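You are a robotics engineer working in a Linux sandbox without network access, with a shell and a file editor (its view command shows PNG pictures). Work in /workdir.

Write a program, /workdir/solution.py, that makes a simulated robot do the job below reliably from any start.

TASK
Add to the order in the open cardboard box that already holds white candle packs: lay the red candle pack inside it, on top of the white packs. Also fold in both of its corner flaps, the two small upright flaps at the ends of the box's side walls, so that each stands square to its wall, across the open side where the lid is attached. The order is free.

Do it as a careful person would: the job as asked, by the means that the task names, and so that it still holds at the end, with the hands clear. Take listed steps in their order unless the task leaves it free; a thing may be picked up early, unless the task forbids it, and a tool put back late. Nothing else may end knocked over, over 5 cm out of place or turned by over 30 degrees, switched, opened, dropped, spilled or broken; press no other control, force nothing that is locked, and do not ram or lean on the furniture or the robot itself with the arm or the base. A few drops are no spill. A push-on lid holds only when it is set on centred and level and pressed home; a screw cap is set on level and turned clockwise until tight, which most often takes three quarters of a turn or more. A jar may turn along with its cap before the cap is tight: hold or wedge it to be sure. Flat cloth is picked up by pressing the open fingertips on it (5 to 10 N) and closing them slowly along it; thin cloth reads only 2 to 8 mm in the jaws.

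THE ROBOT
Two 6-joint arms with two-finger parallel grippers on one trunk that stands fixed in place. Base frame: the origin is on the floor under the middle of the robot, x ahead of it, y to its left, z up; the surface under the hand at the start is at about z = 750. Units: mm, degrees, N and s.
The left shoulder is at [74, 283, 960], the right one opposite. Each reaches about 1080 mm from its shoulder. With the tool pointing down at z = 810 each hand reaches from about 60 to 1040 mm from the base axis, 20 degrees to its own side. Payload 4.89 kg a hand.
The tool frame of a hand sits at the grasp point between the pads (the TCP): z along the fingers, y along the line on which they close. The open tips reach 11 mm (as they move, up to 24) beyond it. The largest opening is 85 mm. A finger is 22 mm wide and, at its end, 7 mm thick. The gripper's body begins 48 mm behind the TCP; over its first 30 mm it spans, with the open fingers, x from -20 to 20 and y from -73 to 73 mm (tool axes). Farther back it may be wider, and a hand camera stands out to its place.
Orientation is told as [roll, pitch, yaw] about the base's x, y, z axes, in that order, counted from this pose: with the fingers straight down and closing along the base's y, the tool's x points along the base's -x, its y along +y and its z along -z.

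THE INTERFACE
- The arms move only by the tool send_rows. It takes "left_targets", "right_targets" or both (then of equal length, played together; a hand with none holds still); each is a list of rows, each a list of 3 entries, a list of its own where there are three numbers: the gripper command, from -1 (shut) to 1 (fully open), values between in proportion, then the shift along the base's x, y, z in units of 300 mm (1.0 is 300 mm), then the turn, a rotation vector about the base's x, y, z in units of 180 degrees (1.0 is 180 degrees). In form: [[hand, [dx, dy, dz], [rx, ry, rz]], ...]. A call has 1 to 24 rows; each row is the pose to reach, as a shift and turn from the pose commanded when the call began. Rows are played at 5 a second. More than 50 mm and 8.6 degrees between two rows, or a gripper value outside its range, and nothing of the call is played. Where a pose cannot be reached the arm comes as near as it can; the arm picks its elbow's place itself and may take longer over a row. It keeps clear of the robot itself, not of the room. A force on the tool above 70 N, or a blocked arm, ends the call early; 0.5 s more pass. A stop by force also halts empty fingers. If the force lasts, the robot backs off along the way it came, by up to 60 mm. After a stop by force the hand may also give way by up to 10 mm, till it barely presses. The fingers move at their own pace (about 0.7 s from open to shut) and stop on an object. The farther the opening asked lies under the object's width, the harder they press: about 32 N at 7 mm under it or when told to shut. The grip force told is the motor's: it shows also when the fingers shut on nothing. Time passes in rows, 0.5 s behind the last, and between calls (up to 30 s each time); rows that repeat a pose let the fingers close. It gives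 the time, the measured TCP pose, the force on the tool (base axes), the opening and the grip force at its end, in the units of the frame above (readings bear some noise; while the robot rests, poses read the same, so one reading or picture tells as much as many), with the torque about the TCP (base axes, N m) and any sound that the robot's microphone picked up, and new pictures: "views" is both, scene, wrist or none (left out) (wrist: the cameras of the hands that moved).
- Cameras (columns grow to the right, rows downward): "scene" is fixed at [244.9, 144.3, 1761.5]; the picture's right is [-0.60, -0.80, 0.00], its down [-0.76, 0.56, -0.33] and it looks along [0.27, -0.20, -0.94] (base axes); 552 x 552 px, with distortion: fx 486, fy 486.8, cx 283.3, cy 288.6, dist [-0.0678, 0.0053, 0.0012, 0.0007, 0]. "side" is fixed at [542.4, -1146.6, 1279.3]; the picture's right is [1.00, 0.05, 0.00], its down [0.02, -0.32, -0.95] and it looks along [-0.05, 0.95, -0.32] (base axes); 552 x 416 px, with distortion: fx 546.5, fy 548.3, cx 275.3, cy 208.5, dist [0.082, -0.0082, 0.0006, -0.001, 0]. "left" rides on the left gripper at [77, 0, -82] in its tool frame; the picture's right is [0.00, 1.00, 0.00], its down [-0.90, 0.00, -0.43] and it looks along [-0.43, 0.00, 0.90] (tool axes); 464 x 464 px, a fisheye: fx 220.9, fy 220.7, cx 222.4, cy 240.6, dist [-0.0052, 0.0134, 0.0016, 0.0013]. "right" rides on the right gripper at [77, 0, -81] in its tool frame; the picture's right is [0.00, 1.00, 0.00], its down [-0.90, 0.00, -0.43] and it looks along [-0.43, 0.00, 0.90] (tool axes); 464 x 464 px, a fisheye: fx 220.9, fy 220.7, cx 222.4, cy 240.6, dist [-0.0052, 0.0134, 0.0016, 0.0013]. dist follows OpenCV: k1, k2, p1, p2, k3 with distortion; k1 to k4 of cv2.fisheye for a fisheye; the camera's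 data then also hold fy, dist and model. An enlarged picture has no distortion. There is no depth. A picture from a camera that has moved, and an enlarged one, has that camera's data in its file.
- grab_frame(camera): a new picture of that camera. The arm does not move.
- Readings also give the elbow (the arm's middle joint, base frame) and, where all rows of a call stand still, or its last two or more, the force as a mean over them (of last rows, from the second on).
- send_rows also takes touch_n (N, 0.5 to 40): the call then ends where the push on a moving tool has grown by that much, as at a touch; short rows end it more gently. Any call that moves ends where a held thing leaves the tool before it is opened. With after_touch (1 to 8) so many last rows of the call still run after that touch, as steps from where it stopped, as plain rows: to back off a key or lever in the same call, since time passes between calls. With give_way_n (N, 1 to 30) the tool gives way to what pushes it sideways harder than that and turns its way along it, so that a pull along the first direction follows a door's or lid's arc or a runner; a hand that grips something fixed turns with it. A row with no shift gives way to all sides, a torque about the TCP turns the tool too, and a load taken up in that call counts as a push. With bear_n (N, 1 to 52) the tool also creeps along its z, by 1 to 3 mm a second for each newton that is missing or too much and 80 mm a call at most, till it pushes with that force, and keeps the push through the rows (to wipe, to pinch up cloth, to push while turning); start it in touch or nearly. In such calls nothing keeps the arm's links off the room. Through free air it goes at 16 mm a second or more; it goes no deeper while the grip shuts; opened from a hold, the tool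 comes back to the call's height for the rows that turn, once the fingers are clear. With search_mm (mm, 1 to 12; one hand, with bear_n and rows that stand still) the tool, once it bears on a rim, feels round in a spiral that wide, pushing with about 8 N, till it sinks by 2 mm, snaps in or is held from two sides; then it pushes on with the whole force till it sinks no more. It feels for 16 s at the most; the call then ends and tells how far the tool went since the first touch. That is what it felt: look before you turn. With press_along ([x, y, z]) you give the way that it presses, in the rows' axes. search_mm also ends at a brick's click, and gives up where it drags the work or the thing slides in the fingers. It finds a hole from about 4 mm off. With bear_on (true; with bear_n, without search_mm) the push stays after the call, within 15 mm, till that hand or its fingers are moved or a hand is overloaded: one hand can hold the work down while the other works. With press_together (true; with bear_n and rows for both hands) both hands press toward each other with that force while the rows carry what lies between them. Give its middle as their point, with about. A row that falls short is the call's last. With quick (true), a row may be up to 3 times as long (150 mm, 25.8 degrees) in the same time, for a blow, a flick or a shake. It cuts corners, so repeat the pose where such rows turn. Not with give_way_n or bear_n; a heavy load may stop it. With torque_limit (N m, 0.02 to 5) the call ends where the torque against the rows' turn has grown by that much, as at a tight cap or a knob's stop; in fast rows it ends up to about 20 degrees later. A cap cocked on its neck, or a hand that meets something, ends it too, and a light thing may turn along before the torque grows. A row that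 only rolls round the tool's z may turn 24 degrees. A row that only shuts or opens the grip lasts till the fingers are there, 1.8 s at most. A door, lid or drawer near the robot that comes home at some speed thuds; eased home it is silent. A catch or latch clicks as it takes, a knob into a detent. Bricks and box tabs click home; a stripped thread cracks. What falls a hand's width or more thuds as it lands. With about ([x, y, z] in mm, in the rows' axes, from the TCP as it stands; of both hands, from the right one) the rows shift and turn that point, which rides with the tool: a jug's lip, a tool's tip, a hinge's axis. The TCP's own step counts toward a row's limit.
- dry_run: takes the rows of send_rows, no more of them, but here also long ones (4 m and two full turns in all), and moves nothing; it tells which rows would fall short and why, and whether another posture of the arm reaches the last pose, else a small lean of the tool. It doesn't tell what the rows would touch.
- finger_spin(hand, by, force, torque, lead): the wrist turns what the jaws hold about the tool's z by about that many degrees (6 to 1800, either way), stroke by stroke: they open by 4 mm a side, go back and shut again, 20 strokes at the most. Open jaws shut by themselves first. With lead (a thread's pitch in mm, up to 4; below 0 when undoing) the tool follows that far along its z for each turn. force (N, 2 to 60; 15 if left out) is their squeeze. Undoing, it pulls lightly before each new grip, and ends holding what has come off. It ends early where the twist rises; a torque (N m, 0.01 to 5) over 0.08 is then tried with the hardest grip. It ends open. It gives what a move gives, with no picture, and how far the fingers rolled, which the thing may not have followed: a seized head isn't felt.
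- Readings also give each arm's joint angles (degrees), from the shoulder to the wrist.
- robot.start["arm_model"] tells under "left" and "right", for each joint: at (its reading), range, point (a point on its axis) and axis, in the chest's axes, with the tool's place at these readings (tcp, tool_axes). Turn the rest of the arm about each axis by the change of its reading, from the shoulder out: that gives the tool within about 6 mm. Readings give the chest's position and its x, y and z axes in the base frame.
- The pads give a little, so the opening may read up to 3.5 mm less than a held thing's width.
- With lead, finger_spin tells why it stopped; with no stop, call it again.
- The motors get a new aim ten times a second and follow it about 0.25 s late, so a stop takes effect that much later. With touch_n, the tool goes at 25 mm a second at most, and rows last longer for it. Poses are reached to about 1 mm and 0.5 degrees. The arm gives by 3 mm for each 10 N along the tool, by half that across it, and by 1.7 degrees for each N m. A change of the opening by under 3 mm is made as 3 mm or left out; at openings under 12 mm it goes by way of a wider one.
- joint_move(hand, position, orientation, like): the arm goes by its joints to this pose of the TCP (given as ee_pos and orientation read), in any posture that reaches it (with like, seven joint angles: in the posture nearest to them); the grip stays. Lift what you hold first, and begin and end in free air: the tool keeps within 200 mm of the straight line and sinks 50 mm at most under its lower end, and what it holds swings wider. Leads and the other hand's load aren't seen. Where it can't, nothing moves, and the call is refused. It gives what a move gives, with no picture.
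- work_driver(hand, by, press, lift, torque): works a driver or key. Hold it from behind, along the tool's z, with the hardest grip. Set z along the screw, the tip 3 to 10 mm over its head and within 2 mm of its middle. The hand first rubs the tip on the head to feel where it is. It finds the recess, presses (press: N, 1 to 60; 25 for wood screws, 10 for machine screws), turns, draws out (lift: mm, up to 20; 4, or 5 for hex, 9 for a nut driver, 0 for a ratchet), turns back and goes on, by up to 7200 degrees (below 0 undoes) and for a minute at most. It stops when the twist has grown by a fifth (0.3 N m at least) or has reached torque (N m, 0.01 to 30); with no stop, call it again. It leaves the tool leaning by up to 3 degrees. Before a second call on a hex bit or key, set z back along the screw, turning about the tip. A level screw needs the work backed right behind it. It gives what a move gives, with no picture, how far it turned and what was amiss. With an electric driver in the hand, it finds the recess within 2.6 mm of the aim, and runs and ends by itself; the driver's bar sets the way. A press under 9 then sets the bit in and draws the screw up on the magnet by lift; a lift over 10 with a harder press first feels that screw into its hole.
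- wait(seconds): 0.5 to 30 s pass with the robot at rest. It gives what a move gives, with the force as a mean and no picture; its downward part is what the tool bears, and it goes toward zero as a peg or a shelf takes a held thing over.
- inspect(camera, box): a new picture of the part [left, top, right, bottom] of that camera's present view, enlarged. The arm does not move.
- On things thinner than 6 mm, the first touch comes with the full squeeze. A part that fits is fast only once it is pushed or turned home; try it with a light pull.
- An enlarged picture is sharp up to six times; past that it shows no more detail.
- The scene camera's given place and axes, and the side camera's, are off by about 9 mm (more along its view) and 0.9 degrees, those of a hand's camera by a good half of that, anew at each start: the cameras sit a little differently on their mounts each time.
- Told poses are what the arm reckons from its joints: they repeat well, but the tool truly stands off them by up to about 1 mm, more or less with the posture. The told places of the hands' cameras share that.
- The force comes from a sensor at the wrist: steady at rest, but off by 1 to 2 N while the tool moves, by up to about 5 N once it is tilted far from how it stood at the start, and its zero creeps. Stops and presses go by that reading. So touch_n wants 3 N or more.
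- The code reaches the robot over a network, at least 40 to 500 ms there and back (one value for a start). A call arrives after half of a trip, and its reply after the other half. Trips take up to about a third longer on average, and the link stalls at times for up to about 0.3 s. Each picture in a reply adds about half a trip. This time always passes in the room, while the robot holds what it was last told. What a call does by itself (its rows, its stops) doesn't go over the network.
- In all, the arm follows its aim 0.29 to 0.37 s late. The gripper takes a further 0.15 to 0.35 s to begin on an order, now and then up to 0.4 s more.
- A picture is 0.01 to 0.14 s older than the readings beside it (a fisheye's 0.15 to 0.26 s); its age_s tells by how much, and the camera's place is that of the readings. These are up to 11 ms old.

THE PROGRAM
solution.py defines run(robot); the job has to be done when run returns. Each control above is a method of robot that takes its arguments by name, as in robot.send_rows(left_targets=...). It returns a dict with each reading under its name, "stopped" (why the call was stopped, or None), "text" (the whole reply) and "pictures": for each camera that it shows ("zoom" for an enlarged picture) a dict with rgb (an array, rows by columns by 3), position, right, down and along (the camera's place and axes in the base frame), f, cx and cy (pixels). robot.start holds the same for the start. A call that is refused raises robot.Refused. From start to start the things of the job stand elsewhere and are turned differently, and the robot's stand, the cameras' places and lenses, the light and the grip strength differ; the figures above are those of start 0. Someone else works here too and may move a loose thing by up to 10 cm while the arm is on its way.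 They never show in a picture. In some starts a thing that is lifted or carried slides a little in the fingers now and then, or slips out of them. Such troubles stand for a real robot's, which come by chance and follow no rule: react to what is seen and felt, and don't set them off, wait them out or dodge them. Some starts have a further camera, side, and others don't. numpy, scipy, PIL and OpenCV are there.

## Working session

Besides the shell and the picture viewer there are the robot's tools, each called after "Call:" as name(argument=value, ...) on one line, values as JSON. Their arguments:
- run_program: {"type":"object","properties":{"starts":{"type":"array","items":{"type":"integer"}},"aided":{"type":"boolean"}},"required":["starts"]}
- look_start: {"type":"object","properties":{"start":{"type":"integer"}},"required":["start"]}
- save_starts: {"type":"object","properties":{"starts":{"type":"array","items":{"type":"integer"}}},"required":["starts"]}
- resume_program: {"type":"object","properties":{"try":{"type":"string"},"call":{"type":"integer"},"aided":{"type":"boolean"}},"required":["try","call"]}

Start 0 reads:
time_s: 0.0
left_ee_pos: [456.4, 325.2, 1081.7]
left_orientation: [0.0, -0.1, -0.1]
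left_wrist_force: [0.0, 0.0, 0.0]
left_ft_torque: [0.0, 0.0, 0.0]
left_finger_gap: 85.1
left_gripper_force: 0.1
left_joint angles: [-5.8, -14.2, 0.0, 111.3, 97.2, 90.0, -5.9]
left_elbow: [-43.1, 403.0, 1372.0]
right_ee_pos: [545.1, -132.1, 1016.2]
right_orientation: [0.0, 0.0, -0.1]
right_wrist_force: [0.0, 0.0, 0.0]
right_ft_torque: [0.0, 0.0, 0.0]
right_finger_gap: 85.1
right_gripper_force: 0.1
right_joint angles: [16.9, 10.1, 0.0, 97.7, 107.9, 90.0, 17.0]
right_elbow: [128.9, -391.9, 1378.1]
chest position: [-0.1, -0.1, 960.0]
chest axes: [[1.0, -0.0002, 0.0], [0.0002, 1.0, 0.0], [0.0, 0.0, 1.0]]
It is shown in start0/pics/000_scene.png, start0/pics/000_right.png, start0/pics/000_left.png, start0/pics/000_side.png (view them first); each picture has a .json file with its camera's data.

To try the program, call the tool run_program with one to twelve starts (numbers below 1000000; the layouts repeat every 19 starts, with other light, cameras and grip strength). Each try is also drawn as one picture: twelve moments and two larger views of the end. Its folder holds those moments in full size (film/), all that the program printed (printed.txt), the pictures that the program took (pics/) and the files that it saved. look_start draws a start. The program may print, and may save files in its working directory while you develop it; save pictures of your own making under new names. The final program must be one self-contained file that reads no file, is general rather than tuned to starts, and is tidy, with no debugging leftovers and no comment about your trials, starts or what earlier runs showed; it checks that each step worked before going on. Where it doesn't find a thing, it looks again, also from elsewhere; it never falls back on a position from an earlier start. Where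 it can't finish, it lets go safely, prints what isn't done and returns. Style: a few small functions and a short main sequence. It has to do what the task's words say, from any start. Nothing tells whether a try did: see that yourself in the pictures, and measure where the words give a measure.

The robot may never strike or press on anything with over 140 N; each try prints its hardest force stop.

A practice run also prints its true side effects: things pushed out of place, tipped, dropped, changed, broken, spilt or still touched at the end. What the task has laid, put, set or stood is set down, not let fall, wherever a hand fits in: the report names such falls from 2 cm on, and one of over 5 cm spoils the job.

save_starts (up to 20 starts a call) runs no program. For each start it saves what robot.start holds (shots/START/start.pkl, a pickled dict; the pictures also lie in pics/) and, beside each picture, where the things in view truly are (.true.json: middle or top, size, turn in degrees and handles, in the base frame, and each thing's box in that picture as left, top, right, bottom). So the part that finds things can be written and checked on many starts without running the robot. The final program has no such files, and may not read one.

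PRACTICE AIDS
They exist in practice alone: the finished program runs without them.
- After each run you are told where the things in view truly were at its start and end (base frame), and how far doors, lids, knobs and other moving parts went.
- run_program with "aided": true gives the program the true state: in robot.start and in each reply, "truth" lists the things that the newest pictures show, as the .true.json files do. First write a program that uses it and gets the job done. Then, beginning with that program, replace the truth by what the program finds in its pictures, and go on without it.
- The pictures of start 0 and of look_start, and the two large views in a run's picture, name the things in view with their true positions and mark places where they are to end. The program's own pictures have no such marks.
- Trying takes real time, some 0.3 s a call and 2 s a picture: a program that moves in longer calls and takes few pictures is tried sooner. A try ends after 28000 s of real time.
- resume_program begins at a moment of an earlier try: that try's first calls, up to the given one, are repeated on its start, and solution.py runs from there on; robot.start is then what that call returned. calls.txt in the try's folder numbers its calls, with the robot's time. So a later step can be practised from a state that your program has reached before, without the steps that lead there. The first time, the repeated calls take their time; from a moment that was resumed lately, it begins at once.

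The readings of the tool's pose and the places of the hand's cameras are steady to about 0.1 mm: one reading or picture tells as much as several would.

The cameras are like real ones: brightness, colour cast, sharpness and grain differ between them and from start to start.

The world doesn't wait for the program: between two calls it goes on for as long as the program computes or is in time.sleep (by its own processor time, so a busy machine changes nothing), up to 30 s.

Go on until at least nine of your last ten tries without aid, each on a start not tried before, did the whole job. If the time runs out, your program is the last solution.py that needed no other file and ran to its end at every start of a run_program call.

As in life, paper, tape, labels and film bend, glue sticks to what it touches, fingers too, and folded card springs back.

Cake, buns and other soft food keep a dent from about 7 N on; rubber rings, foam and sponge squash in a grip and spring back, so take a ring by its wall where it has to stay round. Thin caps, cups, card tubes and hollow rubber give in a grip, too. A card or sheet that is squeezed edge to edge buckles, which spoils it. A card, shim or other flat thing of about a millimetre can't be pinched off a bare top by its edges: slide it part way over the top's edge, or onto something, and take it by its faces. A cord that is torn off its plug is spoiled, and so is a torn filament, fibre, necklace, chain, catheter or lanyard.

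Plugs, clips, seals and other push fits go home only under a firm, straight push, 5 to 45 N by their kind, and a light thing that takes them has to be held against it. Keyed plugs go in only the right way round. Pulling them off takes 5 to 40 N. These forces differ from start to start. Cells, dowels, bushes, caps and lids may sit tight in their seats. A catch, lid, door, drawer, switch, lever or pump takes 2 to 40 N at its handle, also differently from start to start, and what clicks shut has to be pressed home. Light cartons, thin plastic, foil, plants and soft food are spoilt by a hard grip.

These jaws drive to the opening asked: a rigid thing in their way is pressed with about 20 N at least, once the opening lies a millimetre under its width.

```bash
cd /workdir; ls -laR . | head -50; cat start0/pics/*.json; nproc; free -g; python3 -c "import numpy, scipy, cv2, PIL; print(numpy.__version__, scipy.__version__, cv2.__version__, PIL.__version__)"; python3 --version
```

```text
.:
total 16
drwxr-xr-x  4 agent agent 4096 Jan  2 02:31 .
drwxr-xr-x 22 root  root  4096 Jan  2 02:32 ..
drwxr-xr-x  2 agent agent 4096 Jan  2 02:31 pics
drwxr-xr-x  3 agent agent 4096 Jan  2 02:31 start0

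./pics:
total 8
drwxr-xr-x 2 agent agent 4096 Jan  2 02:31 .
drwxr-xr-x 4 agent agent 4096 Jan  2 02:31 ..

./start0:
total 12
drwxr-xr-x 3 agent agent 4096 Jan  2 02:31 .
drwxr-xr-x 4 agent agent 4096 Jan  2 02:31 ..
drwxr-xr-x 2 agent agent 4096 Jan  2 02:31 pics

./start0/pics:
total 1456
drwxr-xr-x 2 agent agent   4096 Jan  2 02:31 .
drwxr-xr-x 3 agent agent   4096 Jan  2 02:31 ..
-rw-r--r-- 1 agent agent    269 Jan  1  1970 000_left.json
-rw-r--r-- 1 agent agent 274379 Jan  1  1970 000_left.png
-rw-r--r-- 1 agent agent    270 Jan  1  1970 000_right.json
-rw-r--r-- 1 agent agent 344543 Jan  1  1970 000_right.png
-rw-r--r-- 1 agent agent    274 Jan  1  1970 000_scene.json
-rw-r--r-- 1 agent agent 503858 Jan  1  1970 000_scene.png
-rw-r--r-- 1 agent agent    274 Jan  1  1970 000_side.json
-rw-r--r-- 1 agent agent 333198 Jan  1  1970 000_side.png
{"position": [379.6, 324.4, 1162.8], "right": [0.0014, 1.0, 0.0012], "down": [0.9027, -0.0018, 0.4303], "along": [0.4303, 0.0004, -0.9027], "f": 220.9, "cx": 222.4, "cy": 240.6, "fy": 220.7, "dist": [-0.0052, 0.0134, 0.0016, 0.0013], "model": "fisheye", "age_s": 0.244}{"position": [468.8, -133.4, 1098.0], "right": [0.0009, 1.0, 0.0018], "down": [0.9029, -0.0015, 0.4296], "along": [0.4296, 0.0012, -0.9029], "f": 220.9, "cx": 222.4, "cy": 240.6, "fy": 220.7, "dist": [-0.0052, 0.0134, 0.0016, 0.0013], "model": "fisheye", "age_s": 0.211}{"position": [244.9, 144.3, 1761.5], "right": [-0.5961, -0.8029, 0.0], "down": [-0.7569, 0.562, -0.3335], "along": [0.2678, -0.1988, -0.9428], "f": 486.0, "cx": 283.3, "cy": 288.6, "fy": 486.8, "dist": [-0.0678, 0.0053, 0.0012, 0.0007, 0], "model": "radial", "age_s": 0.071}{"position": [542.4, -1146.6, 1279.3], "right": [0.9986, 0.0523, 0.0], "down": [0.0169, -0.3217, -0.9467], "along": [-0.0496, 0.9454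, -0.3221], "f": 546.5, "cx": 275.3, "cy": 208.5, "fy": 548.3, "dist": [0.082, -0.0082, 0.0006, -0.001, 0], "model": "radial", "age_s": 0.103}2
               total        used        free      shared  buff/cache   available
Mem:               3           0           3           0           0           3
Swap:              0           0           0
2.3.5 1.16.1 4.12.0 12.3.0
Python 3.13.15
```

View /workdir/start0/pics/000_scene.png

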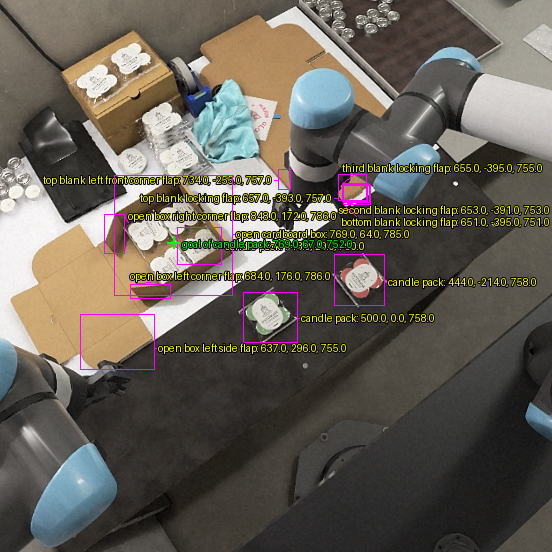

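View /workdir/start0/pics/000_right.png

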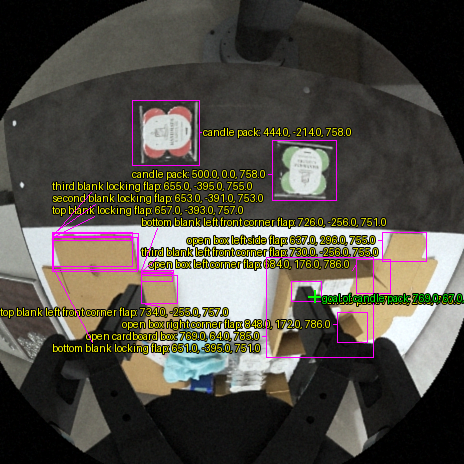

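View /workdir/start0/pics/000_left.png

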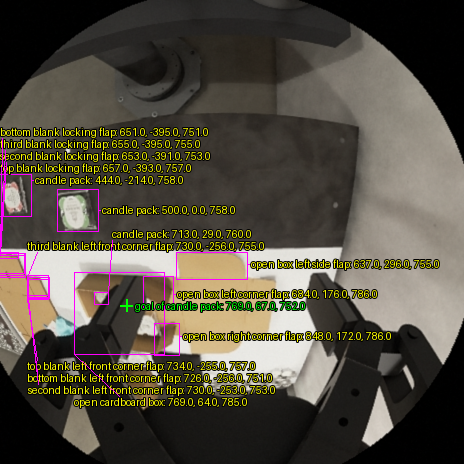

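View /workdir/start0/pics/000_side.png

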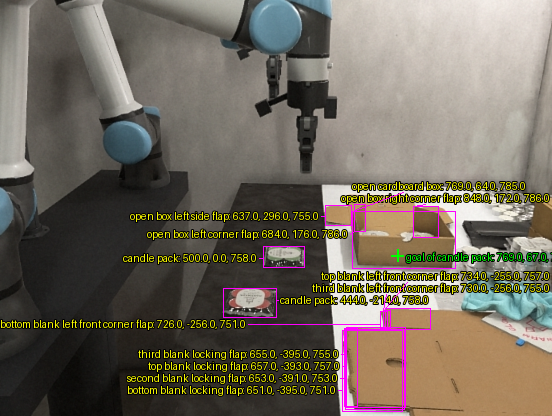

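Call:
save_starts(starts=[0,1,2,3,4,5,6,7,8,9,10,11,12,13,14,15,16,17,18])

```text
shots/0: start.pkl, pics/000_scene.true.json, pics/000_right.true.json, pics/000_left.true.json, pics/000_side.true.json
shots/1: start.pkl, pics/000_scene.true.json, pics/000_right.true.json, pics/000_left.true.json, pics/000_side.true.json
shots/2: start.pkl, pics/000_scene.true.json, pics/000_right.true.json, pics/000_left.true.json, pics/000_side.true.json
shots/3: start.pkl, pics/000_scene.true.json, pics/000_right.true.json, pics/000_left.true.json, pics/000_side.true.json
shots/4: start.pkl, pics/000_scene.true.json, pics/000_right.true.json, pics/000_left.true.json, pics/000_side.true.json
shots/5: start.pkl, pics/000_scene.true.json, pics/000_right.true.json, pics/000_left.true.json, pics/000_side.true.json
shots/6: start.pkl, pics/000_scene.true.json, pics/000_right.true.json, pics/000_left.true.json, pics/000_side.true.json
shots/7: start.pkl, pics/000_scene.true.json, pics/000_right.true.json, pics/000_left.true.json, pics/000_side.true.json
shots/8: start.pkl, pics/000_scene.true.json, pics/000_right.true.json, pics/000_left.true.json, pics/000_side.true.json
shots/9: start.pkl, pics/000_scene.true.json, pics/000_right.true.json, pics/000_left.true.json, pics/000_side.true.json
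shots/10: start.pkl, pics/000_scene.true.json, pics/000_right.true.json, pics/000_left.true.json, pics/000_side.true.json
shots/11: start.pkl, pics/000_scene.true.json, pics/000_right.true.json, pics/000_left.true.json, pics/000_side.true.json
shots/12: start.pkl, pics/000_scene.true.json, pics/000_right.true.json, pics/000_left.true.json, pics/000_side.true.json
shots/13: start.pkl, pics/000_scene.true.json, pics/000_right.true.json, pics/000_left.true.json, pics/000_side.true.json
shots/14: start.pkl, pics/000_scene.true.json, pics/000_right.true.json, pics/000_left.true.json, pics/000_side.true.json
shots/15: start.pkl, pics/000_scene.true.json, pics/000_right.true.json, pics/000_left.true.json, pics/000_side.true.json
shots/16: start.pkl, pics/000_scene.true.json, pics/000_right.true.json, pics/000_left.true.json, pics/000_side.true.json
shots/17: start.pkl, pics/000_scene.true.json, pics/000_right.true.json, pics/000_left.true.json, pics/000_side.true.json
shots/18: start.pkl, pics/000_scene.true.json, pics/000_right.true.json, pics/000_left.true.json, pics/000_side.true.json
```

```bash
cd /workdir; ls shots/0 shots/0/pics; cat shots/0/pics/000_scene.true.json; echo; python3 -c "
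import pickle
d=pickle.load(open('shots/0/start.pkl','rb'))
for k,v in d.items():
    if k=='pictures':
        for c,p in v.items(): print(c,{a:(b if a!='rgb' else b.shape) for a,b in p.items()})
    else: print(k,repr(v))
"
```

```text
shots/0:
pics
start.pkl

shots/0/pics:
000_left.json
000_left.png
000_left.true.json
000_right.json
000_right.png
000_right.true.json
000_scene.json
000_scene.png
000_scene.true.json
000_side.json
000_side.png
000_side.true.json
{"time_s": 0.0, "things": [{"name": "candle pack", "centre": [444.0, -214.0, 758.0], "size": [80.0, 75.0, 17.0], "yaw": 179.0, "tilt": 0, "foot_top_z": [750.0, 767.0], "box": [334, 254, 384, 305]}, {"name": "inside of the open box", "top": [769.0, 67.0, 752.0], "size": [195.0, 154.0], "yaw": 0.0}, {"name": "open box right corner flap", "centre": [848.0, 172.0, 786.0], "handles": [[825.0, 197.0, 801.0]], "moves": "turns", "axis": [0.0, 0.0, 1.0], "pivot": [872.0, 146.0, 751.0], "now": 42.0, "shut_open": [90.0, 0.0], "box": [104, 214, 124, 253]}, {"name": "open box left corner flap", "centre": [684.0, 176.0, 786.0], "handles": [[701.0, 206.0, 801.0]], "moves": "turns", "axis": [0.0, 0.0, -1.0], "pivot": [667.0, 146.0, 751.0], "now": 30.0, "shut_open": [90.0, 0.0], "box": [130, 284, 170, 298]}, {"name": "candle pack", "centre": [500.0, 0.0, 758.0], "size": [80.0, 75.0, 17.0], "yaw": -90.0, "tilt": 0, "foot_top_z": [750.0, 767.0], "box": [243, 292, 297, 342]}, {"name": "third blank left front corner flap", "centre": [730.0, -256.0, 755.0], "handles": [[696.0, -242.0, 755.0]], "moves": "turns", "axis": [-0.01, 1.0, 0.0], "pivot": [765.0, -291.0, 755.0], "now": 0.0, "shut_open": [90.0, 0.0]}, {"name": "top blank left front corner flap", "centre": [734.0, -255.0, 757.0], "handles": [[700.0, -241.0, 757.0]], "moves": "turns",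 "axis": [0.0, 1.0, 0.0], "pivot": [769.0, -290.0, 757.0], "now": 0.0, "shut_open": [90.0, 0.0], "box": [278, 169, 290, 189]}, {"name": "bottom blank left front corner flap", "centre": [726.0, -256.0, 751.0], "handles": [[691.0, -242.0, 751.0]], "moves": "turns", "axis": [-0.02, 1.0, 0.0], "pivot": [761.0, -291.0, 751.0], "now": 0.0, "shut_open": [90.0, 0.0]}, {"name": "second blank left front corner flap", "centre": [730.0, -253.0, 753.0], "handles": [[696.0, -239.0, 753.0]], "moves": "turns", "axis": [0.0, 1.0, 0.0], "pivot": [765.0, -289.0, 753.0], "now": 0.0, "shut_open": [90.0, 0.0]}, {"name": "candle pack", "centre": [713.0, 29.0, 760.0], "size": [80.0, 75.0, 17.0], "yaw": 2.0, "tilt": 0, "foot_top_z": [752.0, 769.0], "box": [177, 227, 221, 264]}, {"name": "open cardboard box", "centre": [769.0, 64.0, 785.0], "size": [207.0, 169.0, 70.0], "yaw": 0.0, "tilt": 0, "foot_top_z": [750.0, 820.0], "box": [114, 175, 232, 295]}, {"name": "open box left side flap", "centre": [637.0, 296.0, 755.0], "handles": [[602.0, 279.0, 759.0]], "moves": "turns", "axis": [0.0, 1.0, 0.0], "pivot": [670.0, 219.0, 751.0], "now": 7.0, "shut_open": [90.0, 0.0], "box": [80, 314, 154, 369]}, {"name": "top blank locking flap", "centre": [657.0, -393.0, 757.0], "handles": [[624.0, -393.0, 757.0]], "moves": "turns", "axis": [0.0, 1.0, 0.0], "pivot": [690.0, -393.0, 757.0], "now": -0.0, "shut_open": [90.0, 0.0], "box": [338, 174, 366, 200]}, {"name": "second blank locking flap", "centre": [653.0, -391.0, 753.0], "handles": [[620.0, -391.0, 753.0]], "moves": "turns", "axis": [0.0, 1.0, 0.0], "pivot": [686.0, -391.0, 753.0], "now": -0.0, "shut_open": [90.0, 0.0], "box": [343, 184, 369, 202]}, {"name": "third blank locking flap", "centre": [655.0, -395.0, 755.0], "handles": [[622.0, -396.0, 755.0]], "moves":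 "turns", "axis": [-0.01, 1.0, 0.0], "pivot": [688.0, -395.0, 755.0], "now": -0.0, "shut_open": [90.0, 0.0], "box": [342, 183, 367, 201]}, {"name": "bottom blank locking flap", "centre": [651.0, -395.0, 751.0], "handles": [[618.0, -396.0, 751.0]], "moves": "turns", "axis": [-0.02, 1.0, 0.0], "pivot": [684.0, -394.0, 751.0], "now": -0.0, "shut_open": [90.0, 0.0], "box": [343, 185, 370, 204]}]}
stopped None
text 'time_s: 0.0\nleft_ee_pos: [456.4, 325.2, 1081.7]\nleft_orientation: [0.0, -0.1, -0.1]\nleft_wrist_force: [0.0, 0.0, 0.0]\nleft_ft_torque: [0.0, 0.0, 0.0]\nleft_finger_gap: 85.1\nleft_gripper_force: 0.1\nleft_joint angles: [-5.8, -14.2, 0.0, 111.3, 97.2, 90.0, -5.9]\nleft_elbow: [-43.1, 403.0, 1372.0]\nright_ee_pos: [545.1, -132.1, 1016.2]\nright_orientation: [0.0, 0.0, -0.1]\nright_wrist_force: [0.0, 0.0, 0.0]\nright_ft_torque: [0.0, 0.0, 0.0]\nright_finger_gap: 85.1\nright_gripper_force: 0.1\nright_joint angles: [16.9, 10.1, 0.0, 97.7, 107.9, 90.0, 17.0]\nright_elbow: [128.9, -391.9, 1378.1]\nchest position: [-0.1, -0.1, 960.0]\nchest axes: [[1.0, -0.0002, 0.0], [0.0002, 1.0, 0.0], [0.0, 0.0, 1.0]]'
time_s 0.0
left_ee_pos [456.4, 325.2, 1081.7]
left_orientation [0.0, -0.1, -0.1]
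left_wrist_force [0.0, 0.0, 0.0]
left_ft_torque [0.0, 0.0, 0.0]
left_finger_gap 85.1
left_gripper_force 0.1
left_joint angles [-5.8, -14.2, 0.0, 111.3, 97.2, 90.0, -5.9]
left_elbow [-43.1, 403.0, 1372.0]
right_ee_pos [545.1, -132.1, 1016.2]
right_orientation [0.0, 0.0, -0.1]
right_wrist_force [0.0, 0.0, 0.0]
right_ft_torque [0.0, 0.0, 0.0]
right_finger_gap 85.1
right_gripper_force 0.1
right_joint angles [16.9, 10.1, 0.0, 97.7, 107.9, 90.0, 17.0]
right_elbow [128.9, -391.9, 1378.1]
chest position [-0.1, -0.1, 960.0]
chest axes [[1.0, -0.0002, 0.0], [0.0002, 1.0, 0.0], [0.0, 0.0, 1.0]]
scene {'position': array([ 244.9,  144.3, 1761.5]), 'right': array([-0.5961, -0.8029,  0.    ]), 'down': array([-0.7569,  0.562 , -0.3335]), 'along': array([ 0.2678, -0.1988, -0.9428]), 'f': 486.0, 'cx': 283.3, 'cy': 288.6, 'fy': 486.8, 'dist': array([-0.0678,  0.0053,  0.0012,  0.0007,  0.    ]), 'model': 'radial', 'age_s': 0.071, 'rgb': (552, 552, 3)}
right {'position': array([ 468.8, -133.4, 1098. ]), 'right': array([9.0e-04, 1.0e+00, 1.8e-03]), 'down': array([ 0.9029, -0.0015,  0.4296]), 'along': array([ 0.4296,  0.0012, -0.9029]), 'f': 220.9, 'cx': 222.4, 'cy': 240.6, 'fy': 220.7, 'dist': array([-0.0052,  0.0134,  0.0016,  0.0013]), 'model': 'fisheye', 'age_s': 0.211, 'rgb': (464, 464, 3)}
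left {'position': array([ 379.6,  324.4, 1162.8]), 'right': array([0.0014, 1.    , 0.0012]), 'down': array([ 0.9027, -0.0018,  0.4303]), 'along': array([ 4.303e-01,  4.000e-04, -9.027e-01]), 'f': 220.9, 'cx': 222.4, 'cy': 240.6, 'fy': 220.7, 'dist': array([-0.0052,  0.0134,  0.0016,  0.0013]), 'model': 'fisheye', 'age_s': 0.244, 'rgb': (464, 464, 3)}
side {'position': array([  542.4, -1146.6,  1279.3]), 'right': array([0.9986, 0.0523, 0.    ]), 'down': array([ 0.0169, -0.3217, -0.9467]), 'along': array([-0.0496,  0.9454, -0.3221]), 'f': 546.5, 'cx': 275.3, 'cy': 208.5, 'fy': 548.3, 'dist': array([ 0.082 , -0.0082,  0.0006, -0.001 ,  0.    ]), 'model': 'radial', 'age_s': 0.103, 'rgb': (416, 552, 3)}
arm_model {'left': {'at': [-5.77, -14.24, 0.0, 111.31, 97.17, 89.99, -5.85], 'range': [[-170.0, 170.0], [-95.0, 112.0], [0.0, 0.0], [2.0, 164.0], [-66.0, 273.0], [-170.0, 170.0], [-175.0, 175.0]], 'point': [[60.0, 420.0, 0.0], [73.9, 282.7, 0.0], [73.9, 282.7, 0.0], [-43.3, 402.5, 411.9], [343.7, 441.6, 363.7], [356.5, 315.3, 363.7], [456.1, 325.3, 263.9]], 'axis': [[0.0, 0.0, -1.0], [-0.1005, 0.9949, 0.0], [0.0, 0.0, 0.0], [-0.1005, 0.9949, 0.0], [0.1005, -0.9949, 0.0], [0.9949, 0.1005, 0.0018], [-0.0019, 0.0, 1.0]], 'slides': [False, False, False, False, False, False, False], 'tcp': [456.4, 325.3, 121.8], 'tool_axes': [[-1.0, 0.0015, -0.0019], [0.0015, 1.0, 0.0], [0.0019, 0.0, -1.0]]}, 'right': {'at': [16.94, 10.1, 0.0, 97.75, 107.9, 89.99, 16.99], 'range': [[-170.0, 170.0], [-95.0, 112.0], [0.0, 0.0], [2.0, 164.0], [-66.0, 273.0], [-170.0, 170.0], [-175.0, 175.0]], 'point': [[60.0, -420.0, 0.0], [19.8, -288.0, 0.0], [19.8, -288.0, 0.0], [129.3, -391.6, 418.4], [486.2, -282.9, 298.2], [449.2, -161.4, 298.2], [545.0, -132.2, 198.3]], 'axis': [[0.0, 0.0, 1.0], [-0.2914, 0.9566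, 0.0], [0.0, 0.0, 0.0], [-0.2914, 0.9566, 0.0], [0.2914, -0.9566, 0.0], [-0.9566, -0.2914, -0.0009], [0.0008, 0.0004, -1.0]], 'slides': [False, False, False, False, False, False, False], 'tcp': [545.1, -132.1, 56.3], 'tool_axes': [[-1.0, 0.0009, -0.0008], [0.0009, 1.0, 0.0004], [0.0008, 0.0004, -1.0]]}}
```

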